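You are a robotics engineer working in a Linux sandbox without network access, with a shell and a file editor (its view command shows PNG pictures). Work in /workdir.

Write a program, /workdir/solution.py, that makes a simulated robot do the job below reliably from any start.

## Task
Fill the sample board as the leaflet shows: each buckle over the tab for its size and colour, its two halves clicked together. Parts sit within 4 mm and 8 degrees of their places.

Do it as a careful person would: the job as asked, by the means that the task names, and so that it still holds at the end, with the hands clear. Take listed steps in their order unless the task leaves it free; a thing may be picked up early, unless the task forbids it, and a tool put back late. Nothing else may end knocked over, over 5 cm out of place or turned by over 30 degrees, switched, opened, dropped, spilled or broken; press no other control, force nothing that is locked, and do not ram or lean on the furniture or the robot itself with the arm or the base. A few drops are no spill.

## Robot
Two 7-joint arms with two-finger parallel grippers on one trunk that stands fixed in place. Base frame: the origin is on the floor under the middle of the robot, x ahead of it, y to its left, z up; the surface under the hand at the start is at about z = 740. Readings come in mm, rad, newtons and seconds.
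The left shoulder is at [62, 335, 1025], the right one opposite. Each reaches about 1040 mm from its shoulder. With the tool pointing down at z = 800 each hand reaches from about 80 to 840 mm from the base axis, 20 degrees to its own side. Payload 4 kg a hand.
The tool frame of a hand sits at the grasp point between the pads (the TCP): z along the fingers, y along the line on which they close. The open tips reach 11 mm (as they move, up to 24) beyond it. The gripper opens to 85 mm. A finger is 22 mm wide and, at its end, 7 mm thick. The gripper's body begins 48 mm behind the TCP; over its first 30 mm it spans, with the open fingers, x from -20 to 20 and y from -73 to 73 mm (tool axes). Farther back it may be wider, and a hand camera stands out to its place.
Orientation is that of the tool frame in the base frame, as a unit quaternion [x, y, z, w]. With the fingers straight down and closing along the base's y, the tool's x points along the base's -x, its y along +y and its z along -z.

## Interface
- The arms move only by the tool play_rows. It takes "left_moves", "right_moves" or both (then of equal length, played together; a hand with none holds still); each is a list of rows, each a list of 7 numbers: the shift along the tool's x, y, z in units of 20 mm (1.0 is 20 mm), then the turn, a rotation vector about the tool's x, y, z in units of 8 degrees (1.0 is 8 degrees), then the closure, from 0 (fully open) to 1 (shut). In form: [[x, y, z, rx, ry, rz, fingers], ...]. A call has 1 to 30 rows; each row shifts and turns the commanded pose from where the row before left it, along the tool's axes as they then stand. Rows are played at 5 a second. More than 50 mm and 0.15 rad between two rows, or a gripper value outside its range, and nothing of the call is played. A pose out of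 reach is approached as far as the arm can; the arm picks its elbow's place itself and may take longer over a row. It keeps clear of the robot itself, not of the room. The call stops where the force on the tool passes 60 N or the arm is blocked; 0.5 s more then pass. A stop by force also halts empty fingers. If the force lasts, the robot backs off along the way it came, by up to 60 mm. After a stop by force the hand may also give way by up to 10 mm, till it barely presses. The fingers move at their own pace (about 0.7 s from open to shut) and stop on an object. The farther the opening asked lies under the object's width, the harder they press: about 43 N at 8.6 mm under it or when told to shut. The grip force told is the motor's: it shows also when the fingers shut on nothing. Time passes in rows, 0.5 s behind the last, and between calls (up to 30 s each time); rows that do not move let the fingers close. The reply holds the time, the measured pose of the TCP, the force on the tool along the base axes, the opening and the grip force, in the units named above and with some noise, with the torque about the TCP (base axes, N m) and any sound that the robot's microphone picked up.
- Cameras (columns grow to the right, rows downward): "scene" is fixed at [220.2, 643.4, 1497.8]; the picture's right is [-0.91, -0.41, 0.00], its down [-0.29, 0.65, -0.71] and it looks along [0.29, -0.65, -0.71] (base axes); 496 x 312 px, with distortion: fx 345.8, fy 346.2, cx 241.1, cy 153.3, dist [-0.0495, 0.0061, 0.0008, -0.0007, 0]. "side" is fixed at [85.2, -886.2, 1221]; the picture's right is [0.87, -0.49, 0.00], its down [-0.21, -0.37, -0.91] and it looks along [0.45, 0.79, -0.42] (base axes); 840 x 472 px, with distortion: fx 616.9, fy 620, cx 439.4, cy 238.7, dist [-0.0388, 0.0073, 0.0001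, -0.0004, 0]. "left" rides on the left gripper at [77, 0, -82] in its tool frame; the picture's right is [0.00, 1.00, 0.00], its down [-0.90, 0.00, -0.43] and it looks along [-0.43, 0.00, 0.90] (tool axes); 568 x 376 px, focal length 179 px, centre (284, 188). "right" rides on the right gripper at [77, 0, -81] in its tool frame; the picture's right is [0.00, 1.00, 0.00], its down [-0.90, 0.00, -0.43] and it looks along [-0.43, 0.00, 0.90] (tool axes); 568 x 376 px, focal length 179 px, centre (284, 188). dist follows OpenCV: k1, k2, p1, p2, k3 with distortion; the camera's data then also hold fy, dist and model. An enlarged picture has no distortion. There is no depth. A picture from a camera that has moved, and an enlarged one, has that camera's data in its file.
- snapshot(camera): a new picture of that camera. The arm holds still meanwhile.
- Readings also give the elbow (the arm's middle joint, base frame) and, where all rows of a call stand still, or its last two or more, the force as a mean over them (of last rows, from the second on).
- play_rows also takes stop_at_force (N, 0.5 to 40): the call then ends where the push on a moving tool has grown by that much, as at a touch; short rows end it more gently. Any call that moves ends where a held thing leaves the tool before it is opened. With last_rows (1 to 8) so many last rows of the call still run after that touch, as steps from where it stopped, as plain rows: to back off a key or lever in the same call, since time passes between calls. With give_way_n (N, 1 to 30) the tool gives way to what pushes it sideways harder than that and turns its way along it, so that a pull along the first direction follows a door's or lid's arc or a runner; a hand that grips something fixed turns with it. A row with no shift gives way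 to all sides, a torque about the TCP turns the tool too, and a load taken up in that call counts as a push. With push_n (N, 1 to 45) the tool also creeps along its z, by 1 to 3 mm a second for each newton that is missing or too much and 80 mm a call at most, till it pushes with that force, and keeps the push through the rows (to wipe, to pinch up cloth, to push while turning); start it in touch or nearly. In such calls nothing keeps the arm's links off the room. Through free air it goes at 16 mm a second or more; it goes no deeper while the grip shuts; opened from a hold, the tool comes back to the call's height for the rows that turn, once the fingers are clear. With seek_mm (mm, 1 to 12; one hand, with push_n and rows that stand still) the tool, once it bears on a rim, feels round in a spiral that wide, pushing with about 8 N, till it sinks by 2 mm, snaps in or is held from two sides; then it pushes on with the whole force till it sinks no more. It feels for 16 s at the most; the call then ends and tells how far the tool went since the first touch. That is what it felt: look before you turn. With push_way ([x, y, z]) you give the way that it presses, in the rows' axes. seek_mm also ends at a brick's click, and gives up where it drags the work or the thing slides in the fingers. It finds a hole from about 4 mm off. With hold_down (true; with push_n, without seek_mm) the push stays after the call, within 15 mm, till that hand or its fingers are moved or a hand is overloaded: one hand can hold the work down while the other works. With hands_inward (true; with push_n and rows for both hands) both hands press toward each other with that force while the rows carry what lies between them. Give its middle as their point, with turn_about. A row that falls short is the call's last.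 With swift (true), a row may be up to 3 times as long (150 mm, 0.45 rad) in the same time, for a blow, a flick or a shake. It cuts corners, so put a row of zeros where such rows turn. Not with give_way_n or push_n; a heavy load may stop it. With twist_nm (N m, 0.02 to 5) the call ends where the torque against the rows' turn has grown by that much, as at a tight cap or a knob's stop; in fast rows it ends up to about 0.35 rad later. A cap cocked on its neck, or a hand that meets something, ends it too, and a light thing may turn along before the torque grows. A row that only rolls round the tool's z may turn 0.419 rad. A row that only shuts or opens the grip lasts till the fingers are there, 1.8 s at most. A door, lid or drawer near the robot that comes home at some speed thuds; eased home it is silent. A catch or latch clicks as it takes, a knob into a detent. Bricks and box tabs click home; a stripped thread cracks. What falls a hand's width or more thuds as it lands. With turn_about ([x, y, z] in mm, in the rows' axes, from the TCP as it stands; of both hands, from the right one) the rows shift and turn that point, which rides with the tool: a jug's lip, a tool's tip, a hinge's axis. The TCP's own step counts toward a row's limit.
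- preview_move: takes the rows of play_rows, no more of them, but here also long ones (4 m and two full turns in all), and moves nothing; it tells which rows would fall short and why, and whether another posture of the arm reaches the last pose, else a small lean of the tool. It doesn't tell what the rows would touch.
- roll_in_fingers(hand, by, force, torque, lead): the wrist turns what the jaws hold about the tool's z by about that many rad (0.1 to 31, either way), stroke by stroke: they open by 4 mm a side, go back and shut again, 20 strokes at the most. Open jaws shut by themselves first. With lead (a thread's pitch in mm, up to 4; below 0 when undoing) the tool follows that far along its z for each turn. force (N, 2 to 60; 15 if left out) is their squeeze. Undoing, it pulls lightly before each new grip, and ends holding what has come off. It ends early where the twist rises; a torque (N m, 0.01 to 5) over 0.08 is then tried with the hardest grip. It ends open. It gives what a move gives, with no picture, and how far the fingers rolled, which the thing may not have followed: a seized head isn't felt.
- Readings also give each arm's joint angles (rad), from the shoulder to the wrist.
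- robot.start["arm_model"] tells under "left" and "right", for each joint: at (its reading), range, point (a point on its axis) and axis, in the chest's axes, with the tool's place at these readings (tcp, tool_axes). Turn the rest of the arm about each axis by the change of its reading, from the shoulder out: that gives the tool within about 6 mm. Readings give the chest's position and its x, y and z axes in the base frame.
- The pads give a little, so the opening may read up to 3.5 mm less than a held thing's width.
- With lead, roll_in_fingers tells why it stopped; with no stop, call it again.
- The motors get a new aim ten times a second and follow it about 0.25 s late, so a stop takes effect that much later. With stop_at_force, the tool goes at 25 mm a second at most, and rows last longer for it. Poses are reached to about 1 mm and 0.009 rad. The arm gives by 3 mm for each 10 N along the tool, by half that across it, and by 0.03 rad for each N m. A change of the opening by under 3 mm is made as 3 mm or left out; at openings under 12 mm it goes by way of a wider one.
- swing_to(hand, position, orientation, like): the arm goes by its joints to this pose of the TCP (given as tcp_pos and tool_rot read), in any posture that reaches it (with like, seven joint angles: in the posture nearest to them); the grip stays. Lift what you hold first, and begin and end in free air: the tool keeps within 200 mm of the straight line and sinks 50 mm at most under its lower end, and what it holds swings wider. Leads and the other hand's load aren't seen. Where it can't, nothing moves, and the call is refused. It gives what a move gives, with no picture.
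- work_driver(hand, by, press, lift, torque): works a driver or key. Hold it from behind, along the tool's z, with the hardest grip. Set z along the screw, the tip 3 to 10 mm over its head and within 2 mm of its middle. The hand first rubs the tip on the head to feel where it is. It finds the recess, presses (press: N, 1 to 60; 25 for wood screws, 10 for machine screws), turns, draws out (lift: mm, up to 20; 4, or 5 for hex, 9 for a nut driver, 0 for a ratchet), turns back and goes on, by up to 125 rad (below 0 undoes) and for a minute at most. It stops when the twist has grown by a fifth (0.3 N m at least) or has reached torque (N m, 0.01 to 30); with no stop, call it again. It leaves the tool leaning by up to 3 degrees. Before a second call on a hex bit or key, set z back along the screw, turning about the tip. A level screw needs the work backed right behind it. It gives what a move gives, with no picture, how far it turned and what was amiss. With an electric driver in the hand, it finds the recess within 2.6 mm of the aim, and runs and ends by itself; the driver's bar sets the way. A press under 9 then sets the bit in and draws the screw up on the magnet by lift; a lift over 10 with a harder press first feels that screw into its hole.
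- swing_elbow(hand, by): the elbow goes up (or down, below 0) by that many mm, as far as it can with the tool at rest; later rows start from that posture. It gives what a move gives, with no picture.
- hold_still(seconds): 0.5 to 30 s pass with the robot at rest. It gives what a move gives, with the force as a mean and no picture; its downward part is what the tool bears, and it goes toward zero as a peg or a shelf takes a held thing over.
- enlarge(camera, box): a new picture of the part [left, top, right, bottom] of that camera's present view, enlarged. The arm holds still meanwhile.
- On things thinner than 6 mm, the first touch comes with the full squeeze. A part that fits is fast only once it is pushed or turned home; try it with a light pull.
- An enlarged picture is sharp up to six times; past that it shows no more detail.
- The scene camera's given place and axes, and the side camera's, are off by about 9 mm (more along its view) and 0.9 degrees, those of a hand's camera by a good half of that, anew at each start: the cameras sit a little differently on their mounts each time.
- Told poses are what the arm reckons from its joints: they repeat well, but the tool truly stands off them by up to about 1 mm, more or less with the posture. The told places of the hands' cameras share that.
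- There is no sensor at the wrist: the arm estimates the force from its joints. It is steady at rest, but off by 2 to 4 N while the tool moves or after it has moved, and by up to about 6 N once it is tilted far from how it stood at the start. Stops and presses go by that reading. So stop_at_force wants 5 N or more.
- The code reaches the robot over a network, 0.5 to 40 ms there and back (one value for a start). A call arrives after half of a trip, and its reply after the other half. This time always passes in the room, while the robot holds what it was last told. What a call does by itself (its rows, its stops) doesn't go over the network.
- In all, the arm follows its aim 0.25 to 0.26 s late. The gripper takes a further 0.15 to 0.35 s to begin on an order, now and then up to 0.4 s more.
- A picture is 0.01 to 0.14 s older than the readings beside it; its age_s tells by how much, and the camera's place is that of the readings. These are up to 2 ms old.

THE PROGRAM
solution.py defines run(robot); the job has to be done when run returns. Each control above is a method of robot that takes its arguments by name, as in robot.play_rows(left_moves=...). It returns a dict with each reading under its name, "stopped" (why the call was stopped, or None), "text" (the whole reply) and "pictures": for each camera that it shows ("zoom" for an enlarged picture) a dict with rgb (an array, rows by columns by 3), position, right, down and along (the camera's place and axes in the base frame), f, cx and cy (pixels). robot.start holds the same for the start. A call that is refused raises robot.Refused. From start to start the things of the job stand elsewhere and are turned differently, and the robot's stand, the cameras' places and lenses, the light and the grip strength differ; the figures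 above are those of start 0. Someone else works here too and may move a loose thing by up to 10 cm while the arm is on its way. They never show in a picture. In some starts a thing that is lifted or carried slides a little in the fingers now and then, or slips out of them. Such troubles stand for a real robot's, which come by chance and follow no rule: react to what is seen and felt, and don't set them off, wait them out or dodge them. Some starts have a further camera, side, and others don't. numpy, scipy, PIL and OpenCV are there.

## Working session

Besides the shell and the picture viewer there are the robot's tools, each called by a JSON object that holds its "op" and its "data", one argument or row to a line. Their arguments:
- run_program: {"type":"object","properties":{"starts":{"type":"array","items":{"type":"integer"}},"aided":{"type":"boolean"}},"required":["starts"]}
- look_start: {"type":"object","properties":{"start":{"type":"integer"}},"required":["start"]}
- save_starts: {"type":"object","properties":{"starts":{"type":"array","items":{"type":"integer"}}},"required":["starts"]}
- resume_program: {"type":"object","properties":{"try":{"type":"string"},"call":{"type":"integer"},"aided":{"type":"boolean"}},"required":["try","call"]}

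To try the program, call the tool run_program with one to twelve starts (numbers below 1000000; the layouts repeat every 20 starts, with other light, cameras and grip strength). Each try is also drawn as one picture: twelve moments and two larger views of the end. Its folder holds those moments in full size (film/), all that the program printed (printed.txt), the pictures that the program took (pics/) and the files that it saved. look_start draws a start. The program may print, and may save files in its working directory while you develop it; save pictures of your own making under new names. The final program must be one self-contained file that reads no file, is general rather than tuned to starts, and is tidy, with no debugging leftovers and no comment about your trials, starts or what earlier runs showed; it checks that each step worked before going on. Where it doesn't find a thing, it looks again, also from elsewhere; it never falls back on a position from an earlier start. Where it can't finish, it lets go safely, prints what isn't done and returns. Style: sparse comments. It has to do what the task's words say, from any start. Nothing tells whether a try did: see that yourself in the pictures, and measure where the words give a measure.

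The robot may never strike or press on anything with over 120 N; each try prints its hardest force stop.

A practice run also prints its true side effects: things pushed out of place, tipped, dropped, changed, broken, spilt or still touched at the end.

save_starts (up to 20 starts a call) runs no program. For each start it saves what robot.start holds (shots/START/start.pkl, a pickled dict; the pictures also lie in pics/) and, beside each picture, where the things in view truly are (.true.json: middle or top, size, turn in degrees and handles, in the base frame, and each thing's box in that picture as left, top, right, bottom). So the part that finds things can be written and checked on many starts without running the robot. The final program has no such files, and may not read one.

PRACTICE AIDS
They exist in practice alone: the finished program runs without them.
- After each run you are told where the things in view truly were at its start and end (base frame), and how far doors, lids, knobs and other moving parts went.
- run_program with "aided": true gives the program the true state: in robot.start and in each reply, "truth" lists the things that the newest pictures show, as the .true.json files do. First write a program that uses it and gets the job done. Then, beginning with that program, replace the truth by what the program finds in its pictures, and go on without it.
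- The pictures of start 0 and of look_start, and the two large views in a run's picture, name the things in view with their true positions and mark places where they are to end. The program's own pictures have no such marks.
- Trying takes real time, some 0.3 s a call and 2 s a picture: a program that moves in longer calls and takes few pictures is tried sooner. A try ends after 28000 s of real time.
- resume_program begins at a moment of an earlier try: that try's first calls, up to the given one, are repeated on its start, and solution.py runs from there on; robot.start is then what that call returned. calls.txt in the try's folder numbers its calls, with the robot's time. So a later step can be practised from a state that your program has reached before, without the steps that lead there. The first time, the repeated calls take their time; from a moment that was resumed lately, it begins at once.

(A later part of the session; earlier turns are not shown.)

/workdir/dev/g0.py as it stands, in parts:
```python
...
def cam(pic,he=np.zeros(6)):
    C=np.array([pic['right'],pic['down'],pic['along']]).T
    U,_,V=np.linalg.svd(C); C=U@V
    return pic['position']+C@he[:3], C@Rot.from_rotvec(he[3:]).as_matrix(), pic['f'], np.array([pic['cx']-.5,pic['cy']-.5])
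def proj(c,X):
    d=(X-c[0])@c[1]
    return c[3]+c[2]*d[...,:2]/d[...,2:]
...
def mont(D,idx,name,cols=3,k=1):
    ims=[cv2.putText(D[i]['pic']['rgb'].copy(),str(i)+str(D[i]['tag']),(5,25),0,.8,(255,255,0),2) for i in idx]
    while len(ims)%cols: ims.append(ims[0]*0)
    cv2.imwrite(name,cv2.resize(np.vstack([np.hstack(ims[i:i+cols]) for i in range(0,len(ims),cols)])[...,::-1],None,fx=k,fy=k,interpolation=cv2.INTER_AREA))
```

{"op": "resume_program", "data": {
  "try": "004_start0",
  "call": 112,
  "aided": true
}}

```text
start 0: the program ran to its end; ended at 169 s after 29 calls; force stops 0; side effects: none; picture: runs/006_start0/film.png
truly, at the start (base frame, mm): wide black buckle body middle [497.0, 214.0, 755.0], turned -94.0 degrees; wide red buckle body middle [405.0, 302.0, 755.0], turned -94.0 degrees; wide teal buckle body middle [394.0, 138.0, 755.0], turned -94.0 degrees; narrow black buckle body middle [396.0, 220.0, 754.0], turned -94.0 degrees; narrow red buckle body middle [488.0, 132.0, 754.0], turned -94.0 degrees; narrow teal buckle body middle [499.0, 296.0, 754.0], turned -94.0 degrees; wide black buckle clip middle [395.0, -442.0, 755.0], turned -94.0 degrees; wide red buckle clip middle [508.0, -285.0, 755.0], turned -94.0 degrees; wide teal buckle clip middle [502.0, -367.0, 755.0], turned -94.0 degrees; narrow black buckle clip middle [493.0, -448.0, 754.0], turned -94.0 degrees; narrow red buckle clip middle [397.0, -360.0, 754.0], turned -94.0 degrees; narrow teal buckle clip middle [403.0, -278.0, 754.0], turned -94.0 degrees; buckle sample board middle [465.0, -80.0, 751.0], turned -90.0 degrees; buckle body board middle [445.0, 217.0, 744.0], turned -94.0 degrees; buckle clip board middle [452.0, -363.0, 744.0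], turned -94.0 degrees
truly, at the end (base frame, mm): wide black buckle body middle [497.0, 214.0, 755.0], turned -94.0 degrees; wide red buckle body middle [553.0, -79.0, 757.0], turned -90.0 degrees; wide teal buckle body middle [394.0, 138.0, 755.0], turned -94.0 degrees; narrow black buckle body middle [396.0, 220.0, 754.0], turned -94.0 degrees; narrow red buckle body middle [488.0, 132.0, 754.0], turned -94.0 degrees; narrow teal buckle body middle [499.0, 296.0, 754.0], turned -94.0 degrees; wide black buckle clip middle [395.0, -442.0, 755.0], turned -94.0 degrees; wide red buckle clip middle [529.0, -80.0, 757.0], turned -90.0 degrees; wide teal buckle clip middle [502.0, -367.0, 755.0], turned -94.0 degrees; narrow black buckle clip middle [493.0, -448.0, 754.0], turned -94.0 degrees; narrow red buckle clip middle [397.0, -360.0, 754.0], turned -94.0 degrees; narrow teal buckle clip middle [403.0, -278.0, 754.0], turned -94.0 degrees; buckle sample board middle [472.0, -80.0, 751.0], turned -90.0 degrees; buckle body board middle [445.0, 217.0, 744.0], turned -94.0 degrees; buckle clip board middle [452.0, -363.0, 744.0], turned -94.0 degrees; leaflet middle [877.0, -160.0, 873.0], turned -86.0 degrees
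F [0.2, -2.9, 0.6] 62.3 0.0 138.2 {}
go right [538.8 -80.  810. ] -> [538.8, -80.6, 810.2] [0.709, 0.705, 0.001, 0.001] None F [1.0, -0.6, -1.0] open 85.3 0.0 [] 141.3
   TEXT []
go right [538.8 -80.  790. ] -> [539.6, -79.7, 789.9] [0.708, 0.707, -0.001, 0.0] None F [0.0, -1.8, -0.1] open 85.3 0.0 [] 142.1
rel[0, 0, 0] [539.2, -79.5, 790.0] [0.708, 0.707, -0.001, 0.001] None F [0.3, -2.2, 0.6] 85.3 0.0 143.0 {}
go right [538.8 -80.  790. ] -> [539.2, -79.6, 790.0] [0.708, 0.707, -0.001, 0.001] None F [0.3, -2.1, 0.7] open 85.3 0.1 [] 143.7
rel[0, 0, 0] [539.2, -79.6, 789.9] [0.708, 0.707, -0.001, 0.001] None F [0.3, -2.1, 0.5] 85.3 0.1 144.7 {}
[{'name': 'wide red buckle body', 'centre': [554.0, -80.0, 757.0], 'size': [46.0, 15.0, 52.0], 'yaw': -90.0, 'tilt': 90, 'foot_top_z': [750.0, 765.0]}, {'name': 'wide red buckle clip', 'centre': [529.0, -80.0, 757.0], 'size': [46.0, 15.0, 63.0], 'yaw': -90.0, 'tilt': 90, 'foot_top_z': [750.0, 765.0]}, {'name': 'buckle sample board', 'centre': [472.0, -80.0, 751.0], 'size': [260.0, 290.0, 22.0], 'yaw': -90.0, 'tilt': 0, 'foot_top_z': [740.0, 762.0]}]
rel[0, 0, -24] [538.9, -80.4, 765.4] [0.708, 0.707, -0.001, 0.0] None F [0.7, -0.6, -0.7] 85.3 0.1 147.7 {}
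rel[0, 0, 0] [539.0, -80.3, 765.9] [0.708, 0.706, -0.001, 0.001] None F [0.7, -0.6, -0.9] 85.3 0.0 148.6 {}
rel[0, 0, 0] [538.8, -80.0, 766.1] [0.705, 0.709, -0.001, 0.0] None F [0.9, -0.7, 0.0] 82.1 2.4 149.9 {}
   TEXT []
rel[0, 0, 0] [538.7, -80.0, 766.1] [0.705, 0.709, -0.001, 0.0] None F [0.8, -0.8, -0.1] 82.1 2.6 150.8 {}
   TEXT []
rel[0, 0, 0] [538.7, -80.0, 766.4] [0.705, 0.709, -0.001, 0.0] None F [0.9, -0.8, 0.0] 82.1 13.0 152.1 {}
   TEXT []
rel[0, 0, 0] [538.7, -80.0, 766.4] [0.705, 0.709, -0.001, 0.0] None F [1.0, -0.9, -0.1] 82.1 12.7 153.0 {}
   TEXT []
rel[0, 0, 0] [538.6, -80.0, 766.8] [0.705, 0.709, -0.001, 0.0] None F [0.8, -1.7, 1.7] 80.9 20.3 158.5 {'heard': 'snap'}
   TEXT ['heard: snap']
rel[0, 0, 0] [538.6, -80.0, 766.8] [0.705, 0.709, -0.001, 0.0] None F [1.2, -1.3, 1.1] 80.9 20.3 159.5 {}
   TEXT []
rel[0, 0, 0] [538.5, -79.9, 767.0] [0.705, 0.709, -0.001, 0.0] None F [0.0, -1.9, 4.5] 80.9 41.4 165.0 {}
   TEXT []
rel[0, 0, 0] [538.5, -79.8, 767.0] [0.705, 0.709, -0.001, 0.0] None F [0.5, -1.4, 3.7] 80.9 41.2 165.9 {}
   TEXT []
rel[0, 0, 0] [538.3, -80.1, 766.9] [0.705, 0.709, -0.001, 0.0] None F [1.3, -0.8, -0.6] 85.3 0.1 167.5 {}
rel[0, 0, 50] [539.0, -79.9, 816.4] [0.705, 0.709, -0.001, 0.0] None F [1.7, -2.6, 0.2] 85.3 0.0 169.1 {}
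```

```bash
cd /workdir; python3 - <<'E'
import sys; sys.path.insert(0,'dev')
from g0 import *
D=pickle.load(open('runs/006_start0/data.pkl','rb')); print(len(D))
mont(D,range(6),'dev/a.png')
E
ls runs/006_start0/pics; cp $(ls runs/006_start0/pics/*zoom.png | tail -1) dev/b.png
```

```text
6
139_zoom.json
139_zoom.png
148_right.json
148_right.png
149_zoom.json
149_zoom.png
152_zoom.json
152_zoom.png
163_zoom.json
163_zoom.png
167_zoom.json
167_zoom.png
168_zoom.json
168_zoom.png
```

View /workdir/dev/a.png

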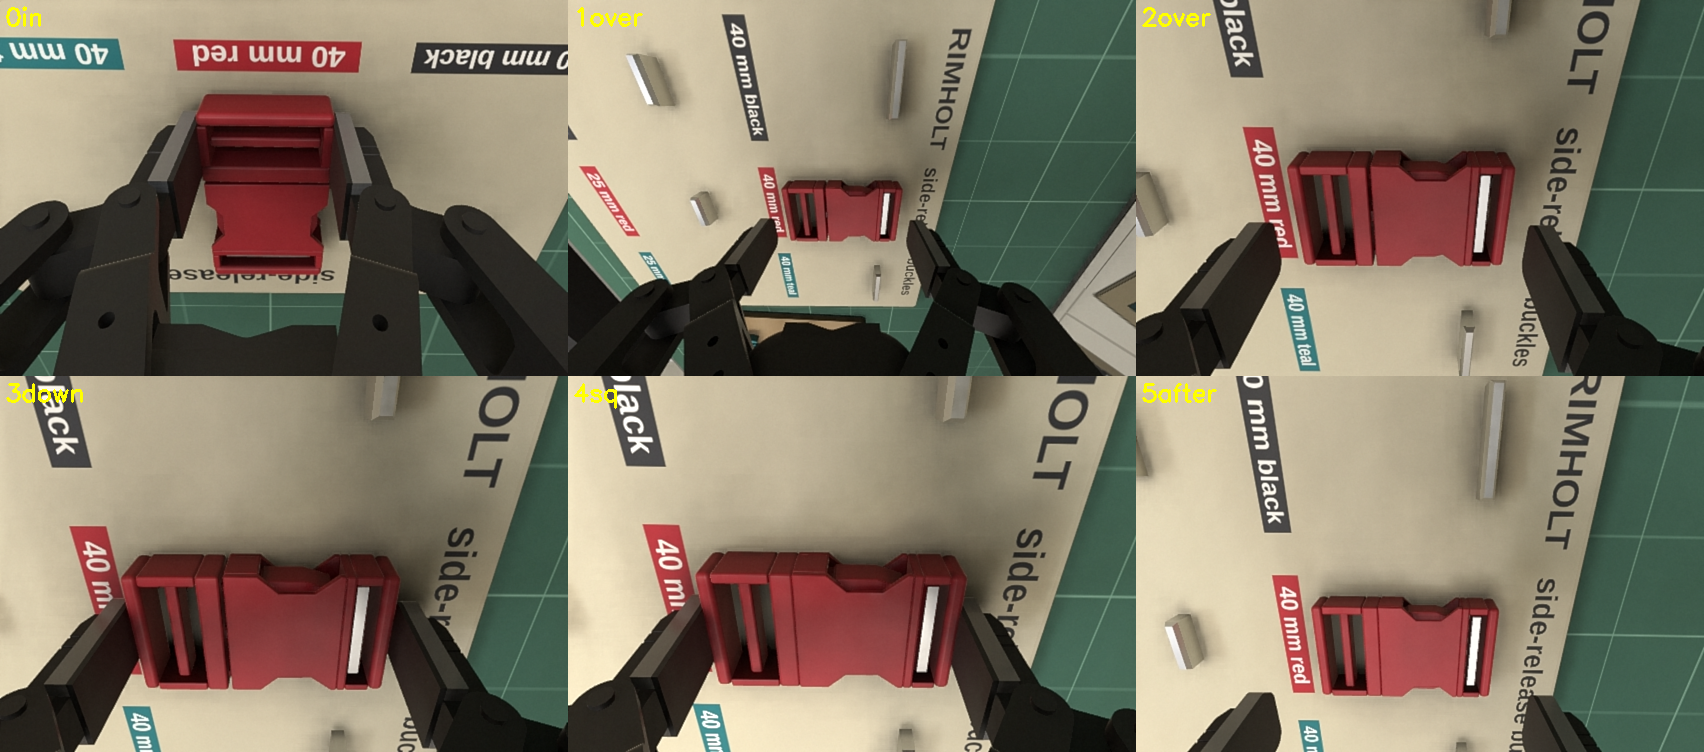

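View /workdir/dev/b.png

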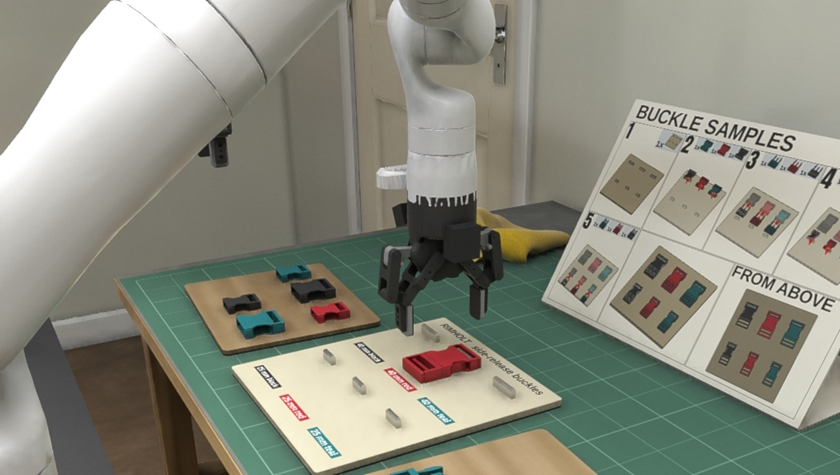

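{"op": "save_starts", "data": {
  "starts": [20,21,22,23,24,25,26,27,28,29,30,31,32,33,34,35,36,37,38,39]
}}

```text
shots/20: start.pkl, pics/000_scene.true.json, pics/000_right.true.json, pics/000_left.true.json, pics/000_side.true.json
shots/21: start.pkl, pics/000_scene.true.json, pics/000_right.true.json, pics/000_left.true.json, pics/000_side.true.json
shots/22: start.pkl, pics/000_scene.true.json, pics/000_right.true.json, pics/000_left.true.json, pics/000_side.true.json
shots/23: start.pkl, pics/000_scene.true.json, pics/000_right.true.json, pics/000_left.true.json, pics/000_side.true.json
shots/24: start.pkl, pics/000_scene.true.json, pics/000_right.true.json, pics/000_left.true.json, pics/000_side.true.json
shots/25: start.pkl, pics/000_scene.true.json, pics/000_right.true.json, pics/000_left.true.json, pics/000_side.true.json
shots/26: start.pkl, pics/000_scene.true.json, pics/000_right.true.json, pics/000_left.true.json, pics/000_side.true.json
shots/27: start.pkl, pics/000_scene.true.json, pics/000_right.true.json, pics/000_left.true.json, pics/000_side.true.json
shots/28: start.pkl, pics/000_scene.true.json, pics/000_right.true.json, pics/000_left.true.json, pics/000_side.true.json
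shots/29: start.pkl, pics/000_scene.true.json, pics/000_right.true.json, pics/000_left.true.json, pics/000_side.true.json
shots/30: start.pkl, pics/000_scene.true.json, pics/000_right.true.json, pics/000_left.true.json, pics/000_side.true.json
shots/31: start.pkl, pics/000_scene.true.json, pics/000_right.true.json, pics/000_left.true.json, pics/000_side.true.json
shots/32: start.pkl, pics/000_scene.true.json, pics/000_right.true.json, pics/000_left.true.json, pics/000_side.true.json
shots/33: start.pkl, pics/000_scene.true.json, pics/000_right.true.json, pics/000_left.true.json, pics/000_side.true.json
shots/34: start.pkl, pics/000_scene.true.json, pics/000_right.true.json, pics/000_left.true.json, pics/000_side.true.json
shots/35: start.pkl, pics/000_scene.true.json, pics/000_right.true.json, pics/000_left.true.json, pics/000_side.true.json
shots/36: start.pkl, pics/000_scene.true.json, pics/000_right.true.json, pics/000_left.true.json, pics/000_side.true.json
shots/37: start.pkl, pics/000_scene.true.json, pics/000_right.true.json, pics/000_left.true.json, pics/000_side.true.json
shots/38: start.pkl, pics/000_scene.true.json, pics/000_right.true.json, pics/000_left.true.json, pics/000_side.true.json
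shots/39: start.pkl, pics/000_scene.true.json, pics/000_right.true.json, pics/000_left.true.json, pics/000_side.true.json
```

{"op": "save_starts", "data": {
  "starts": [40,41,42,43,44,45,46,47,48,49,50,51,52,53,54,55,56,57,58,59]
}}

```text
shots/40: start.pkl, pics/000_scene.true.json, pics/000_right.true.json, pics/000_left.true.json, pics/000_side.true.json
shots/41: start.pkl, pics/000_scene.true.json, pics/000_right.true.json, pics/000_left.true.json, pics/000_side.true.json
shots/42: start.pkl, pics/000_scene.true.json, pics/000_right.true.json, pics/000_left.true.json, pics/000_side.true.json
shots/43: start.pkl, pics/000_scene.true.json, pics/000_right.true.json, pics/000_left.true.json, pics/000_side.true.json
shots/44: start.pkl, pics/000_scene.true.json, pics/000_right.true.json, pics/000_left.true.json, pics/000_side.true.json
shots/45: start.pkl, pics/000_scene.true.json, pics/000_right.true.json, pics/000_left.true.json, pics/000_side.true.json
shots/46: start.pkl, pics/000_scene.true.json, pics/000_right.true.json, pics/000_left.true.json, pics/000_side.true.json
shots/47: start.pkl, pics/000_scene.true.json, pics/000_right.true.json, pics/000_left.true.json, pics/000_side.true.json
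shots/48: start.pkl, pics/000_scene.true.json, pics/000_right.true.json, pics/000_left.true.json, pics/000_side.true.json
shots/49: start.pkl, pics/000_scene.true.json, pics/000_right.true.json, pics/000_left.true.json, pics/000_side.true.json
shots/50: start.pkl, pics/000_scene.true.json, pics/000_right.true.json, pics/000_left.true.json, pics/000_side.true.json
shots/51: start.pkl, pics/000_scene.true.json, pics/000_right.true.json, pics/000_left.true.json, pics/000_side.true.json
shots/52: start.pkl, pics/000_scene.true.json, pics/000_right.true.json, pics/000_left.true.json, pics/000_side.true.json
shots/53: start.pkl, pics/000_scene.true.json, pics/000_right.true.json, pics/000_left.true.json, pics/000_side.true.json
shots/54: start.pkl, pics/000_scene.true.json, pics/000_right.true.json, pics/000_left.true.json, pics/000_side.true.json
shots/55: start.pkl, pics/000_scene.true.json, pics/000_right.true.json, pics/000_left.true.json, pics/000_side.true.json
shots/56: start.pkl, pics/000_scene.true.json, pics/000_right.true.json, pics/000_left.true.json, pics/000_side.true.json
shots/57: start.pkl, pics/000_scene.true.json, pics/000_right.true.json, pics/000_left.true.json, pics/000_side.true.json
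shots/58: start.pkl, pics/000_scene.true.json, pics/000_right.true.json, pics/000_left.true.json, pics/000_side.true.json
shots/59: start.pkl, pics/000_scene.true.json, pics/000_right.true.json, pics/000_left.true.json, pics/000_side.true.json
```

```bash
cd /workdir; cat > dev/col.py <<'E'
import sys; sys.path.insert(0,'dev')
from g0 import *
import json,glob
np.set_printoptions(precision=2,suppress=True,linewidth=150)
S={}
def truth(s):
    th={}
    for f in glob.glob(f'shots/{s}/pics/*.true.json'):
        for t in json.load(open(f))['things']: th[t['name']]=t
    return th
for s in range(60):
    d=pickle.load(open(f'shots/{s}/start.pkl','rb')); th=truth(s)
    if 'side' not in d['pictures']: print(s,'no side')
    if d['left_joint angles'][6]<0 or d['right_joint angles'][6]<0: print(s,d['left_joint angles'],d['right_joint angles'],d['left_elbow'])
    for h in('left','right'):
        p=d['pictures'][h]; c=cam(p); im=p['rgb'].astype(float)
        if p['f']!=179 or 'dist' in p: print(s,h,p['f'],p.get('dist'))
        def px(X):
            u=proj(c,np.array(X,float))
            if not(3<u[0]<564 and 3<u[1]<215): return None
            x,y=np.round(u).astype(int); return np.log(np.median(im[y-1:y+2,x-1:x+2].reshape(-1,3),0)+4)
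        B=np.array(th['buckle sample board']['centre']); w=px(B+[50,0,0])
        if w is None: continue
        S.setdefault('white_abs',[]).append(w)
        def add(k,X):
            v=px(X)
            if v is not None: S.setdefault(k,[]).append(v-w)
        for n,t in th.items():
            if n.endswith('body') and h=='left': add(n.split()[1],np.array(t['centre'])+[-8,0,6])
        t=np.array(th['buckle body board' if h=='left' else 'buckle clip board']['centre'])
        for dy in(-41,41): add('tray',t+[0,dy,4]); add('tray',t+[-90,dy,4]); add('mat',t+[150,dy,-4]);add('mat',t+[-130,dy,-4])
for k,v in S.items():
    v=np.array(v); f=np.stack([v[:,0]-v[:,1],v[:,2]-v[:,1],v.mean(1)],1)
    print(k,len(v)); print(np.percentile(f,[1,10,50,90,99],axis=0).T)
E
python3 dev/col.py
```

```text
1 [0.593, 0.503, 1.07, 1.525, -0.445, 1.377, -2.63] [0.106, 0.59, -0.522, 1.353, 0.293, 1.274, 2.501] [237.2, 220.9, 1391.0]
8 [0.4, 0.421, 0.688, 1.48, -0.271, 1.337, -2.834] [0.312, 0.384, -0.351, 1.384, 0.131, 1.395, 2.48] [224.0, 268.0, 1407.0]
12 [0.499, 0.436, 0.934, 1.494, -0.353, 1.388, -2.688] [0.108, 0.618, -0.574, 1.318, 0.332, 1.299, 2.457] [224.0, 250.1, 1404.0]
16 [0.728, 0.375, -0.077, 1.56, 0.03, 1.21, 2.332] [0.555, 0.52, 1.117, 1.494, -0.469, 1.417, -2.562] [178.3, 232.2, 1417.0]
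24 [0.293, 0.367, 0.621, 1.621, -0.225, 1.223, -2.768] [0.164, 0.606, -0.548, 1.18, 0.304, 1.433, 2.47] [210.1, 291.9, 1416.0]
26 [0.157, 0.604, -0.51, 1.274, 0.29, 1.335, 2.484] [0.403, 0.618, 0.908, 1.36, -0.482, 1.395, -2.644] [294.0, 298.9, 1373.1]
32 [1.033, 0.452, 1.452, 1.648, -0.452, 1.449, -2.677] [-0.105, 0.593, -0.773, 1.424, 0.417, 1.293, 2.447] [166.1, 173.0, 1400.9]
44 [0.41, 0.63, 1.037, 1.306, -0.532, 1.494, -2.567] [0.382, 0.487, -0.353, 1.436, 0.171, 1.25, 2.391] [295.1, 237.0, 1362.1]
45 [0.592, 0.581, 0.935, 1.489, -0.475, 1.311, -2.754] [-0.099, 0.555, -0.756, 1.36, 0.377, 1.374, 2.489] [259.0, 204.9, 1374.0]Traceback (most recent call last):
  File "/workdir/dev/col.py", line 22, in <module>
    B=np.array(th['buckle sample board']['centre']); w=px(B+[50,0,0])
               ~~^^^^^^^^^^^^^^^^^^^^^^^
KeyError: 'buckle sample board'
```

```bash
cd /workdir; sed -i "s/^    if 'side' not in.*/    if 'buckle sample board' not in th or 'buckle body board' not in th or 'buckle clip board' not in th: print('miss',s,list(th)); continue/; /left_elbow/d" dev/col.py; python3 dev/col.py; python3 - <<'E'
import json,glob
for s in range(20,60):
    th={}
    for f in glob.glob(f'/workdir/shots/{s}/pics/*.true.json'):
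        for t in json.load(open(f))['things']: th[t['name']]=t
    print(s,[ (th[n]['centre'],th[n]['yaw']) for n in ('buckle sample board','buckle clip board') if n in th],end='; ')
E
```

```text
miss 45 ['wide black buckle body', 'wide red buckle body', 'wide teal buckle body', 'narrow black buckle body', 'narrow red buckle body', 'narrow teal buckle body', 'wide black buckle clip', 'wide red buckle clip', 'wide teal buckle clip', 'narrow black buckle clip', 'narrow red buckle clip', 'narrow teal buckle clip', 'buckle body board', 'buckle clip board', 'lining', 'leaflet']
white_abs 110
[[-0.01  0.    0.04  0.07  0.1 ]
 [-0.18 -0.16 -0.11 -0.07 -0.01]
 [ 5.13  5.2   5.34  5.45  5.55]]
black 108
[[-0.06 -0.05 -0.03 -0.01  0.02]
 [ 0.07  0.11  0.15  0.17  0.2 ]
 [-1.42 -1.24 -1.1  -0.79 -0.54]]
red 110
[[ 0.66  0.77  1.02  1.19  1.28]
 [ 0.16  0.19  0.24  0.29  0.31]
 [-1.12 -0.96 -0.78 -0.54 -0.41]]
teal 110
[[-1.02 -0.95 -0.71 -0.49 -0.35]
 [ 0.09  0.13  0.17  0.19  0.2 ]
 [-1.14 -0.96 -0.73 -0.46 -0.31]]
tray 406
[[ 0.07  0.09  0.11  0.15  0.17]
 [-0.19 -0.15 -0.1  -0.07 -0.03]
 [-0.76 -0.62 -0.35 -0.18 -0.04]]
mat 314
[[-0.44 -0.43 -0.41 -0.39 -0.34]
 [-0.09 -0.05 -0.02 -0.    0.01]
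 [-1.1  -0.94 -0.74 -0.58 -0.42]]
20 [([465.0, -80.0, 751.0], -90.0), ([452.0, -363.0, 744.0], -94.0)]; 21 [([565.0, 120.0, 751.0], -90.0), ([530.0, -155.0, 744.0], -88.0)]; 22 [([615.0, 20.0, 751.0], -90.0), ([598.0, -260.0, 744.0], -94.0)]; 23 [([465.0, 70.0, 751.0], -90.0), ([433.0, -211.0, 744.0], -87.0)]; 24 [([465.0, 120.0, 751.0], -90.0), ([444.0, -152.0, 744.0], -90.0)]; 25 [([415.0, 70.0, 751.0], -90.0), ([374.0, -212.0, 744.0], -90.0)]; 26 [([415.0, -30.0, 751.0], -90.0), ([400.0, -311.0, 744.0], -95.0)]; 27 [([465.0, 20.0, 751.0], -90.0), ([464.0, -264.0, 744.0], -93.0)]; 28 [([415.0, 70.0, 751.0], -90.0), ([400.0, -213.0, 744.0], -94.0)]; 29 [([515.0, 70.0, 751.0], -90.0), ([495.0, -215.0, 744.0], -90.0)]; 30 [([515.0, 70.0, 751.0], -90.0), ([488.0, -214.0, 744.0], -89.0)]; 31 [([515.0, -30.0, 751.0], -90.0), ([475.0, -308.0, 744.0], -89.0)]; 32 [([615.0, 120.0, 751.0], -90.0), ([572.0, -164.0, 744.0], -89.0)]; 33 [([565.0, 120.0, 751.0], -90.0), ([545.0, -165.0, 744.0], -90.0)]; 34 [([415.0, 20.0, 751.0], -90.0), ([364.0, -262.0, 744.0], -94.0)]; 35 [([565.0, -30.0, 751.0], -90.0), ([534.0, -306.0, 744.0], -93.0)]; 36 [([415.0, -80.0, 751.0], -90.0), ([344.0, -362.0, 744.0], -91.0)]; 37 [([465.0, 70.0, 751.0], -90.0), ([445.0, -215.0, 744.0], -90.0)]; 38 [([515.0, 20.0, 751.0], -90.0), ([499.0, -258.0, 744.0], -91.0)]; 39 [([515.0, 70.0, 751.0], -90.0), ([481.0, -210.0, 744.0], -91.0)]; 40 [([465.0, -80.0, 751.0], -90.0), ([452.0, -363.0, 744.0], -94.0)]; 41 [([565.0, 120.0, 751.0], -90.0), ([530.0, -155.0, 744.0], -88.0)]; 42 [([615.0, 20.0, 751.0], -90.0), ([598.0, -260.0, 744.0], -94.0)]; 43 [([465.0, 70.0, 751.0], -90.0), ([433.0, -211.0, 744.0], -87.0)]; 44 [([465.0, 120.0, 751.0], -90.0), ([444.0, -152.0, 744.0], -90.0)]; 45 [([374.0, -212.0, 744.0], -90.0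)]; 46 [([415.0, -30.0, 751.0], -90.0), ([400.0, -311.0, 744.0], -95.0)]; 47 [([465.0, 20.0, 751.0], -90.0), ([464.0, -264.0, 744.0], -93.0)]; 48 [([415.0, 70.0, 751.0], -90.0), ([399.0, -213.0, 744.0], -94.0)]; 49 [([515.0, 70.0, 751.0], -90.0), ([495.0, -215.0, 744.0], -90.0)]; 50 [([515.0, 70.0, 751.0], -90.0), ([488.0, -214.0, 744.0], -89.0)]; 51 [([515.0, -30.0, 751.0], -90.0), ([475.0, -308.0, 744.0], -89.0)]; 52 [([615.0, 120.0, 751.0], -90.0), ([572.0, -164.0, 744.0], -89.0)]; 53 [([565.0, 120.0, 751.0], -90.0), ([545.0, -165.0, 744.0], -90.0)]; 54 [([415.0, 20.0, 751.0], -90.0), ([364.0, -262.0, 744.0], -94.0)]; 55 [([565.0, -30.0, 751.0], -90.0), ([534.0, -306.0, 744.0], -93.0)]; 56 [([415.0, -80.0, 751.0], -90.0), ([344.0, -362.0, 744.0], -91.0)]; 57 [([465.0, 70.0, 751.0], -90.0), ([445.0, -215.0, 744.0], -90.0)]; 58 [([515.0, 20.0, 751.0], -90.0), ([499.0, -258.0, 744.0], -91.0)]; 59 [([515.0, 70.0, 751.0], -90.0), ([481.0, -210.0, 744.0], -91.0)]; 
```

```bash
cd /workdir; mkdir -p src; cat > src/a_geometry.py <<'E'
"""Fill the buckle sample board in the leaflet's order, guided by the two hand cameras."""
from collections import namedtuple

import cv2
import numpy as np
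from scipy.optimize import least_squares
from scipy.spatial.transform import Rotation

# Geometry: lengths in mm, angles in degrees, poses as 4 x 4 matrices.

def shift(x=0.0, y=0.0, z=0.0):
    pose = np.eye(4)
    pose[:3, 3] = x, y, z
    return pose


def turn(x=0.0, y=0.0, z=0.0):
    pose = np.eye(4)
    pose[:3, :3] = Rotation.from_rotvec([x, y, z], degrees=True).as_matrix()
    return pose


def from_vector(v):
    return shift(*v[:3]) @ turn(*v[3:])


def to_vector(pose):
    return np.r_[pose[:3, 3], Rotation.from_matrix(pose[:3, :3]).as_rotvec(degrees=True)]


def place(pose, points):
    return np.asarray(points, float) @ pose[:3, :3].T + pose[:3, 3]


def heading(pose):
    return np.degrees(np.arctan2(pose[1, 0], pose[0, 0]))


def tilt(pose):
    return np.degrees(np.arccos(min(1.0, abs(pose[2, 2]))))


def ramp(value, low, high):
    return np.clip((value - low) / (high - low), 0, 1)


inv = np.linalg.inv
DOWN = turn(y=180)
CAMERA_IN_HAND = shift(76.8, 0, -81.4) @ turn(y=-25.5) @ turn(z=90)


# Shapes are lists of convex pieces: (corners, rounding radius).

def box(x0, x1, y0, y1, z0, z1, r=0.0):
    (y0, y1) = sorted((y0, y1))
    return np.array([(x, y, z) for x in (x0 + r, x1 - r) for y in (y0 + r, y1 - r)
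                     for z in (z0 + r, z1 - r)]), r


def loft(*sections):
    """Convex piece through rectangular sections (x, y0, y1, z0, z1)."""
    return np.array([(x, y, z) for x, y0, y1, z0, z1 in sections
                     for y in (y0, y1) for z in (z0, z1)], float), 0.0


def moved(pieces, pose):
    return [(place(pose, corners), r) for corners, r in pieces]


def body_pieces(half, height, length, waist):
    """The origin is under the middle of the mouth; x runs to the slot."""
    w = half - 6
    a, b, c, d = waist
    wall = length - 13
    return [loft((0, -half, half, 0, height), (a, -half, half, 0, height), (b, -w, w, 0, height)),
            box(b, c, -w, w, 0, height),
            loft((c, -w, w, 0, height), (d, -half, half, 0, height), (wall, -half, half, 0, height)),
            box(wall - 1, length - 4, half - 3, half, 0, height, 0.6),
            box(wall - 1, length - 4, 3 - half, -half, 0, height, 0.6),
            box(length - 5, length, -half, half, 0, height, 1.5)]


def clip_pieces(half, height, prong, barb, k=(2.3, 3.8, 3.9, 2.7, 8.3, 5.7, 8.2, 2.25, 5.3, 4.5, 17.3, 13.5)):
    """The origin is under the middle of the shoulder; x runs along the prongs."""
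    lo, hi = k[0], height - k[0]
    tip_lo, tip_hi = k[1], height - k[1]
    pieces = [box(-29, -24, -half, half, 0, height, 1.5),
              box(-7, 0, -half, half, 0, height, 0.6),
              box(-k[10], -k[11], 3 - half, half - 3, k[9], height - k[9], 0.6),
              loft((0, -k[7], k[7], lo, hi), (prong - k[8] - 2, -k[7], k[7], lo, hi),
                   (prong - k[8], -1.1, 1.1, tip_lo, tip_hi))]
    for s in (-1, 1):
        pieces += [box(-25, -6, s * (half - 3.2), s * half, 0, height, 0.6),
                   loft((0, s * (half - k[2]), s * (half - 6.2), lo, hi),
                        (barb, s * (half - k[2]), s * (half - 7.6), lo, hi)),
                   loft((barb, s * (half - k[3]), s * (half - 7.6), lo, hi),
                        (barb + 5, s * (half - k[3]), s * (half - k[6]), lo, hi),
                        (prong - k[4], s * (half - k[3]), s * (half - k[6]), lo, hi),
                        (prong, s * (half - k[5]), s * (half - k[6]), tip_lo, tip_hi))]
    return pieces


Shape = namedtuple("Shape", "pieces width height back front grip_x")
SHAPES = {
    ("wide", "body"): Shape(body_pieces(23, 15, 52, (10, 16, 27, 34)), 46, 15, 0, 52, 42),
    ("narrow", "body"): Shape(body_pieces(16.5, 12, 45, (8, 13, 22, 28)), 33, 12, 0, 45, 36),
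    ("wide", "clip"): Shape(clip_pieces(23, 15, 34, 12), 46, 15, -29, 34, -15),
    ("narrow", "clip"): Shape(clip_pieces(16.5, 12, 27, 9.6), 33, 12, -29, 27, -15),
}
COLOURS = ("teal", "red", "black")

# Sample board: the origin is the middle of its top; x runs from the narrow row to the wide row.
BOARD_HALF = (145, 130)
LANES = (-83, 0, 83)
LABEL_X = {"wide": 11.9, "narrow": -116.7}
LABEL_HALF = (5.85, 32.1)
TAB_X = {"wide": 98.0, "narrow": -38.0}


def tip_reach(opening):
    """How far the fingertips stand beyond the TCP."""
    return np.interp(opening, (0, 33, 46, 60, 72, 81, 85), (24, 23.2, 22, 20, 17, 13.5, 11.3))


def hand_pieces(opening):
    """The gripper in its tool frame, as far as its own camera sees it."""
    half, tip = opening / 2, tip_reach(opening)
    pieces = [box(-30, 30, -45, 45, -70, -50)]
    for s in (-1, 1):
        pieces += [box(-11, 11, s * half, s * (half + 7.5), tip - 38, tip),
                   box(-8, 8, s * (half + 6), s * (half + 14), tip - 45, tip - 6),
                   (np.vstack([box(-19, 19, s * (half + 2), s * (half + 32), tip - 55, tip - 36)[0],
                               box(-19, 19, s * 7, s * 68, -75, -62)[0]]), 0.0)]
    return pieces


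E
cat > src/b_vision.py <<'E'
# Vision

class View:
    """A hand camera's picture, with the camera's pose corrected for its mount."""

    def __init__(self, picture, mount, opening, white=None):
        self.told = np.eye(4)
        axes = np.column_stack([picture["right"], picture["down"], picture["along"]])
        self.told[:3, :3] = Rotation.from_matrix(axes).as_matrix()
        self.told[:3, 3] = picture["position"]
        self.camera = self.told @ mount
        self.hand = self.told @ inv(CAMERA_IN_HAND)
        self.f = picture["f"]
        self.centre = np.array([picture["cx"], picture["cy"]]) - 0.5
        self.rgb = np.asarray(picture["rgb"], np.float32)
        self.size = self.rgb.shape[:2]
        self.white = white
        self.hidden = self.mask(moved(hand_pieces(opening), self.hand), grow=2 * self.f / 179)
        self._likeness = {}

    def project(self, points):
        local = place(inv(self.camera), points)
        depth = np.maximum(local[..., 2], 1.0)
        return self.centre + self.f * local[..., :2] / depth[..., None], depth

    def mask(self, pieces, grow=0.0):
        image = np.zeros(self.size, np.uint8)
        for corners, r in pieces:
            pixels, depth = self.project(corners)
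            hull = cv2.convexHull(np.clip(pixels * 16, -1e5, 1e5).astype(np.int32))
            cv2.fillConvexPoly(image, hull, 1, shift=4)
            rim = int(round(2 * (grow + r * self.f / depth.mean())))
            if rim > 1:
                cv2.polylines(image, [hull], True, 1, min(rim, 50), shift=4)
        return image

    def sample(self, image, pixels, outside=0):
        p = np.asarray(pixels, np.float32)
        p = p[None] if p.ndim == 2 else p
        out = cv2.remap(image, p[..., 0], p[..., 1], cv2.INTER_LINEAR,
                        borderMode=cv2.BORDER_CONSTANT, borderValue=(outside,) * 3)
        return out[0] if np.ndim(pixels) == 2 else out

    def likeness(self, colour):
        """Per pixel, 0 to 1: how much it looks like plastic of that colour."""
        if colour not in self._likeness:
            log = np.log(cv2.GaussianBlur(self.rgb, (0, 0), 0.8) + 4)
            red, green, blue = np.moveaxis(log - self.white, 2, 0)
            a, b = red - green, blue - green
            dark = np.percentile(log.mean(2), 97) - log.mean(2)
            if colour == "red":
                like = ramp(a, 0.3, 0.55)
            elif colour == "teal":
                like = np.minimum(ramp(-a, 0.12, 0.3), ramp(b, 0.02, 0.1))
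            else:
                like = np.maximum(ramp(b - 0.5 * np.maximum(a, 0), 0.0, 0.08), ramp(dark, 1.4, 1.9))
                like = np.minimum(like, np.minimum(ramp(abs(a), 0.3, 0.16), ramp(dark, 0.1, 0.3)))
            self._likeness[colour] = like.astype(np.float32)
        return self._likeness[colour]

    def top_view(self, image, middle, z, reach, step):
        """The picture spread on a level plane (rows along x, columns along y), and where it is valid."""
        ticks = np.arange(-reach, reach + step / 2, step)
        x, y = np.meshgrid(middle[0] + ticks, middle[1] + ticks, indexing="ij")
        points = np.dstack([x, y, np.full_like(x, z)])
        pixels = self.project(points)[0]
        valid = self.sample(self.hidden.astype(np.float32), pixels, 1) < 0.01
        return self.sample(image, pixels), valid, points


Edges = namedtuple("Edges", "points normals pads")


def part_edges(pieces, behind=()):
    """Gives a function that lists the visible silhouette of a shape at a pose."""
    def edges(view, pose):
        points, normals, pads = [], [], []
        for corners, r in pieces:
            pixels, depth = view.project(place(pose, corners))
            ring = cv2.convexHull(pixels.astype(np.float32), returnPoints=False).ravel()
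            for i, j in zip(ring, np.roll(ring, -1)):
                along = pixels[j] - pixels[i]
                length = np.hypot(*along)
                count = int(length / max(2.0, view.f / depth[i]))
                if count:
                    normal = np.array([along[1], -along[0]]) / length
                    normal *= np.sign(normal @ (pixels[i] - pixels.mean(0)))
                    t = (np.arange(count)[:, None] + 0.5) / count
                    points.append(corners[i] + t * (corners[j] - corners[i]))
                    normals.append(np.tile(normal, (count, 1)))
                    pads.append(np.full(count, r * view.f / depth[i]))
        if not points:
            return Edges(np.zeros((0, 3)), np.zeros((0, 2)), np.zeros(0))
        points, normals, pads = map(np.concatenate, (points, normals, pads))
        pixels = view.project(place(pose, points))[0]
        covered = view.mask(moved(pieces, pose) + list(behind)) | view.hidden
        free = np.ones(len(points), bool)
        for out in (2.0, 3.5):
            free &= view.sample(covered.astype(np.float32), pixels + (pads[:, None] + out) * normals, 1) < 0.3
        return Edges(points[free], normals[free], pads[free])
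    return edges


def board_edges(clutter=()):
    """Gives a function that lists the visible borders of the labels and the board, facing the white."""
    points, ways = [], []
    rectangles = [((x, y), LABEL_HALF, 1, 1.5, 3) for x in LABEL_X.values() for y in LANES]
    for middle, half, sign, trim, step in rectangles + [((0, 0), BOARD_HALF, -1, 8, 8)]:
        for axis in (0, 1):
            span = half[1 - axis] - trim
            for side in (-1, 1):
                for t in np.linspace(-span, span, int(2 * span / step) + 2):
                    point, way = np.r_[middle, 0.0], np.zeros(3)
                    point[axis] += side * half[axis]
                    point[1 - axis] += t
                    way[axis] = side * sign
                    points.append(point)
                    ways.append(way)
    points, ways = np.array(points), np.array(ways)

    def edges(view, pose):
        pixels = view.project(place(pose, points))[0]
        along = view.project(place(pose, points + np.cross(ways, (0, 0, 1))))[0] - pixels
        normals = along[:, ::-1] * (1, -1) / np.maximum(np.hypot(*along.T), 1e-6)[:, None]
        across = view.project(place(pose, points + ways))[0] - pixels
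        normals *= np.sign((normals * across).sum(1))[:, None]
        covered = cv2.dilate(view.hidden | view.mask(clutter), np.ones((7, 7)), borderValue=1)
        free = view.sample(covered.astype(np.float32), pixels, 1) < 0.3
        return Edges(points[free], normals[free], np.zeros(free.sum()))
    return edges


def find_steps(view, image, pixels, normals, reach, sign):
    """Along each normal: the offset and size of the best step (sign 0: any change of colour)."""
    ticks = np.arange(-reach - 1, reach + 1.01, 0.5)
    line = pixels[:, None] + ticks[:, None] * normals[:, None]
    aside = (normals[:, ::-1] * (1, -1))[:, None]
    profile = sum(view.sample(image, line + k * aside) for k in (-1, 0, 1)) / 3
    profile = np.atleast_3d(profile)
    slope = (profile[:, 3:] + profile[:, 2:-1] - profile[:, 1:-2] - profile[:, :-3]) / 2
    ticks = ticks[1:-2] + 0.25
    slope = np.maximum(sign * slope.mean(2), 0) if sign else np.sqrt((slope ** 2).mean(2))
    best = np.clip((slope * np.exp(-0.5 * (ticks / reach) ** 2)).argmax(1), 1, len(ticks) - 2)
    before, peak, after = (slope[np.arange(len(best)), best + k] for k in (-1, 0, 1))
    fine = 0.25 * np.clip((before - after) / np.minimum(before - 2 * peak + after, -1e-6), -2, 2)
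    return ticks[best] + fine, peak * (peak >= np.maximum(before, after))


Fit = namedtuple("Fit", "pose support count edges targets found")


def fit(view, edges_of, start, leeway, stages, pivot=(0, 0, 0)):
    """Pose whose edges best meet the picture. Leeway is the expected error of start in its own axes;
    a stage is (image, search reach in pixels, sign of the step, least step)."""
    base, back = start @ shift(*pivot), shift(*-np.asarray(pivot, float))
    change, leeway = np.zeros(6), np.asarray(leeway, float)
    pose = start
    for image, reach, sign, least in stages:
        edges = edges_of(view, pose)
        if len(edges.points) < 12:
            return Fit(pose, 0.0, 0, edges, None, None)
        pixels = view.project(place(pose, edges.points))[0] + edges.pads[:, None] * edges.normals
        offset, step = find_steps(view, image, pixels, edges.normals, reach, sign)
        targets = pixels + (offset - edges.pads)[:, None] * edges.normals
        found = step > least

        def misses(v):
            seen = view.project(place(base @ from_vector(v) @ back, edges.points))[0]
            return ((seen - targets) * edges.normals).sum(1)

        scale = reach / 4
        for _ in range(4):
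            miss = misses(change)
            slope = np.column_stack([(misses(change + 0.01 * e) - miss) / 0.01 for e in np.eye(6)])
            weight = found / (1 + (miss / scale) ** 2) / (3 * scale) ** 2
            normal = slope.T @ (weight[:, None] * slope) + np.diag(leeway ** -2)
            change = change - np.linalg.solve(normal, slope.T @ (weight * miss) + change / leeway ** 2)
        pose = base @ from_vector(change) @ back
    found &= abs(misses(change)) < 1.0
    return Fit(pose, found.mean(), int(found.sum()), edges, targets, found)


def fit_board(view, start, leeway, clutter=(), reaches=(8, 5, 3, 2, 2)):
    return fit(view, board_edges(clutter), start, leeway, [(view.rgb, r, 1, 6) for r in reaches])


def fit_part(view, pieces, colour, start, leeway, slack=3.0, behind=()):
    """Slack is how far (mm) the silhouette may lie from where start puts it."""
    pivot = np.vstack([corners for corners, _ in pieces]).mean(0)
    reach = max(3.0, slack * view.f / view.project(place(start, pivot))[1])
    stages = [(view.likeness(colour), round(r), -1, 0.08) for r in (reach, reach, (reach + 3) / 2)]
    stages += [(np.log(view.rgb + 25), 3, 0, 0.03)] + [(view.rgb, 2, 0, 2.5)] * 2
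    return fit(view, part_edges(pieces, behind), start, leeway, stages, pivot)


def fill(view, pieces, colour, pose, behind=()):
    """Share of the shape's visible area that has the colour."""
    inside = cv2.erode(view.mask(moved(pieces, pose)), np.ones((3, 3))) > (view.hidden | view.mask(behind))
    return view.likeness(colour)[inside].mean() if inside.sum() > 30 else 0.0


def correlate(image, kernel):
    return cv2.filter2D(image.astype(np.float32), -1, kernel.astype(np.float32), borderType=cv2.BORDER_CONSTANT)


def outline(pieces, yaw, radius, step):
    """A shape seen from above, in the layout of top_view."""
    image = np.zeros((2 * radius + 1,) * 2, np.uint8)
    for corners, r in pieces:
        flat = place(turn(z=yaw), corners)[:, 1::-1] / step + radius
        hull = cv2.convexHull((flat * 16).astype(np.int32))
        cv2.fillConvexPoly(image, hull, 255, cv2.LINE_AA, shift=4)
    return image / 255.0


def search_board(view, z):
    """Best match for a white board with six dark labels, anywhere in the picture."""
    step, radius = 3.0, 72
    grey, valid, points = view.top_view(view.rgb.mean(2), view.camera[:2, 3] + (100, 0), z, 480, step)
    white = ramp(grey / np.percentile(grey[valid], 97), 0.5, 0.8)
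    evidence = (2 * white - 1) * valid
    (hx, hy), (lx, ly) = BOARD_HALF, LABEL_HALF
    labels = [box(x - lx, x + lx, y - ly, y + ly, 0, 0) for x in LABEL_X.values() for y in LANES]
    best = (-np.inf, None)
    for yaw in range(-45, 46, 3):
        board = outline([box(-hx, hx, -hy, hy, 0, 0)], yaw, radius, step)
        dark = outline(labels, yaw, radius, step)
        rim = cv2.dilate(board, np.ones((7, 7))) - board
        score = correlate(evidence, (board - dark) / board.sum() - dark / dark.sum() - rim / rim.sum())
        at = np.unravel_index(score.argmax(), score.shape)
        if score[at] > best[0]:
            best = (score[at], shift(*points[at]) @ turn(z=yaw))
    return best[1]


def board_colour(view, board, spots):
    pixels = view.project(place(board, [(x, y, 0) for x, y in spots]))[0]
    free = view.sample(view.hidden.astype(np.float32), pixels, 1) < 0.01
    return np.log(view.sample(view.rgb, pixels)[free] + 4)


def search_part(view, shape, colour, middle, z, reach, most=3):
    """Likely poses of a half that lies flat on the level z, best first."""
    step, radius = 1.5, 30
    like, valid, points = view.top_view(view.likeness(colour), middle, z + 0.7 * shape.height, reach + 45, step)
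    like = like * valid
    centred = shift(-(shape.back + shape.front) / 2)
    yaws = np.arange(-180, 180, 10)
    scores = []
    for yaw in yaws:
        inside = outline(moved(shape.pieces, centred), yaw, radius, step)
        around = cv2.dilate(inside, np.ones((11, 11))) - inside
        scores.append(correlate(like, inside / inside.sum() - around / around.sum()))
    scores = np.array(scores)
    scores[:, np.hypot(*(points[..., :2] - middle[:2]).transpose(2, 0, 1)) > reach] = 0
    poses = []
    for _ in range(most):
        k, i, j = np.unravel_index(scores.argmax(), scores.shape)
        if scores[k, i, j] < 0.25:
            break
        poses.append(shift(*points[i, j, :2], z) @ turn(z=yaws[k]) @ centred)
        scores[np.arange(k - 4, k + 5) % len(yaws), max(i - 14, 0):i + 15, max(j - 14, 0):j + 15] = 0
    return poses


E
cat > dev/dv.py <<'E'
import sys,pickle,json,glob,time,os
_src=''.join(open(f).read() for f in sorted(glob.glob('/workdir/src/*.py')))
exec(compile(_src,'core','exec'))
np.set_printoptions(precision=2,suppress=True,linewidth=170)
def draw(view,fits=(),k=2,hidden=True,text=''):
    im=cv2.resize(np.clip(view.rgb,0,255).astype(np.uint8),None,fx=k,fy=k,interpolation=cv2.INTER_CUBIC)
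    if hidden:
        cs,_=cv2.findContours(cv2.resize(view.hidden,None,fx=k,fy=k),cv2.RETR_LIST,cv2.CHAIN_APPROX_NONE); cv2.drawContours(im,cs,-1,(0,120,255),1)
    for f in fits:
        if f is None or f.found is None: continue
        p=view.project(place(f.pose,f.edges.points))[0]+f.edges.pads[:,None]*f.edges.normals
        for q,ok in zip(p,f.found): cv2.circle(im,tuple(np.round((q+.5)*k-.5).astype(int).tolist()),1,(0,255,0) if ok else (255,0,255),-1)
    cv2.putText(im,text,(4,18),0,.55,(255,255,0),2)
    return im
def sheet(ims,name,cols=3):
    ims=list(ims)
    while len(ims)%cols: ims.append(ims[0]*0)
    cv2.imwrite(name,np.vstack([np.hstack(ims[i:i+cols]) for i in range(0,len(ims),cols)])[...,::-1])
def truth(s):
    th={}
    for f in glob.glob(f'/workdir/shots/{s}/pics/*.true.json'):
        for t in json.load(open(f))['things']: th[t['name']]=t
    return th
def true_pose(t):
    w=t['name'].split()
    if w[-1]=='board': return shift(t['centre'][0],t['centre'][1],750)@turn(z=t['yaw']+90)
    s=SHAPES[w[0],w[-1]]
    return shift(t['centre'][0],t['centre'][1],t['foot_top_z'][0])@turn(z=t['yaw']+90)@shift(-(s.back+s.front)/2)
E
cat > dev/t4.py <<'E'
exec(open('/workdir/dev/dv.py').read())
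D=pickle.load(open('runs/003_start0/data.pkl','rb')); g,cal=pickle.load(open('dev/cal0.pkl','rb'))
M={h:from_vector(np.r_[cal[h][:3],np.degrees(cal[h][3:6])]) for h in cal}
W={}
for h,i in(('left',1),('right',39)):
    v=View(D[i]['pic'],M[h],85); W[h]=np.median(board_colour(v,shift(465.5,-80,749.5),[(x,y) for x in(-80,50) for y in(-40,40)]),0)
th=truth(0); ims=[]; fits=[]
for i in range(23,37):
    d=D[i]; v=View(d['pic'],M[d['h']],85,W[d['h']])
    t=[t for t in th.values() if t['centre']==list(map(float,d['X']))][0]; w=t['name'].split(); sh=SHAPES[w[0],w[-1]]
    t0=time.time(); f=fit_part(v,sh.pieces,w[1],true_pose(t),(5,5,5,5,5,5))
    print(i,t['name'],to_vector(inv(true_pose(t))@f.pose),round(f.support,2),f.count,round(fill(v,sh.pieces,w[1],f.pose),2),round(time.time()-t0,2))
    ims.append(draw(v,[f],1,text=str(i))); fits.append((v,w,f))
E4=pickle.load(open('runs/004_start0/data.pkl','rb'))
for i in (3,5,6,10,12):
    d=E4[i]; v=View(d['pic'],M[d['h']],46,W[d['h']]); w=('wide','red','body' if i<8 else 'clip'); sh=SHAPES[w[0],w[2]]
    st=v.hand@inv(DOWN)@shift(-43 if i<8 else 15.5,0,-24.6)
    f=fit_part(v,sh.pieces,'red',st,(5,3,5,3,8,3))
    print(i,to_vector(inv(st)@f.pose),round(f.support,2),f.count)
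    ims.append(draw(v,[f],1,text=str(i)))
for i in(0,1): ims.append(draw(View(E4[i]['pic'],M['left'],E4[i]['opening'],W['left']),[],1))
sheet([ims[k] for k in(0,1,2,4,6,7,8,11,12,14,15,17,18,19,20)],'dev/a.png')
E
python3 dev/t4.py
```

```text
23 wide red buckle body [ 0.57 -0.28 -0.86 -0.01 -0.22  0.35] 0.77 198 1.0 0.06
24 wide red buckle body [ 1.95  0.04 -0.3  -0.06  0.33  0.36] 0.82 147 1.0 0.05
25 wide red buckle body [ 0.51 -1.45 -1.52  0.47 -0.39  0.37] 0.8 175 1.0 0.05
26 narrow red buckle body [ 0.95 -0.21 -0.27 -0.13  0.17  0.26] 0.8 178 0.99 0.05
27 narrow red buckle body [ 1.21  0.08 -0.49 -0.13 -0.    0.23] 0.88 128 1.0 0.05
28 narrow red buckle body [ 0.82 -0.91 -0.76  0.29 -0.33  0.53] 0.91 153 1.0 0.05
29 wide red buckle clip [ 0.94 -0.18 -1.35 -0.04 -0.11  0.56] 0.71 331 0.99 0.07
30 wide red buckle clip [ 1.63  0.52 -0.81 -0.08  1.14  0.57] 0.79 177 0.99 0.07
31 wide red buckle clip [ 0.78  0.63 -0.6  -0.16 -0.71  0.5 ] 0.47 173 0.98 0.07
32 wide red buckle clip [ 0.77  0.59 -0.47 -0.16 -0.8   0.54] 0.46 170 0.98 0.07
33 narrow teal buckle clip [ 0.36  0.07 -0.28  1.44  2.05  0.51] 0.62 236 0.95 0.07
34 narrow teal buckle clip [ 1.46  0.62 -0.25  0.08 -0.52  0.54] 0.71 125 0.97 0.06
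35 narrow teal buckle clip [ 0.2   0.7  -0.43 -0.69 -0.98  0.37] 0.56 120 0.63 0.07
36 narrow teal buckle clip [ 0.16  0.81 -0.44 -0.54 -0.97  0.41] 0.56 124 0.65 0.08
3 [ 0.15  0.25 -0.85  0.03 -0.61 -0.37] 0.97 141
5 [ 0.06  0.36 -0.52 -0.08 -0.26 -0.5 ] 0.99 143
6 [ 0.05  0.34 -0.54 -0.14 -0.29 -0.52] 0.97 141
10 [ 0.09  0.31 -1.8   0.13 -0.28  0.06] 0.86 178
12 [ 0.34  0.39 -1.68 -0.17 -1.52 -0.09] 0.74 166
```

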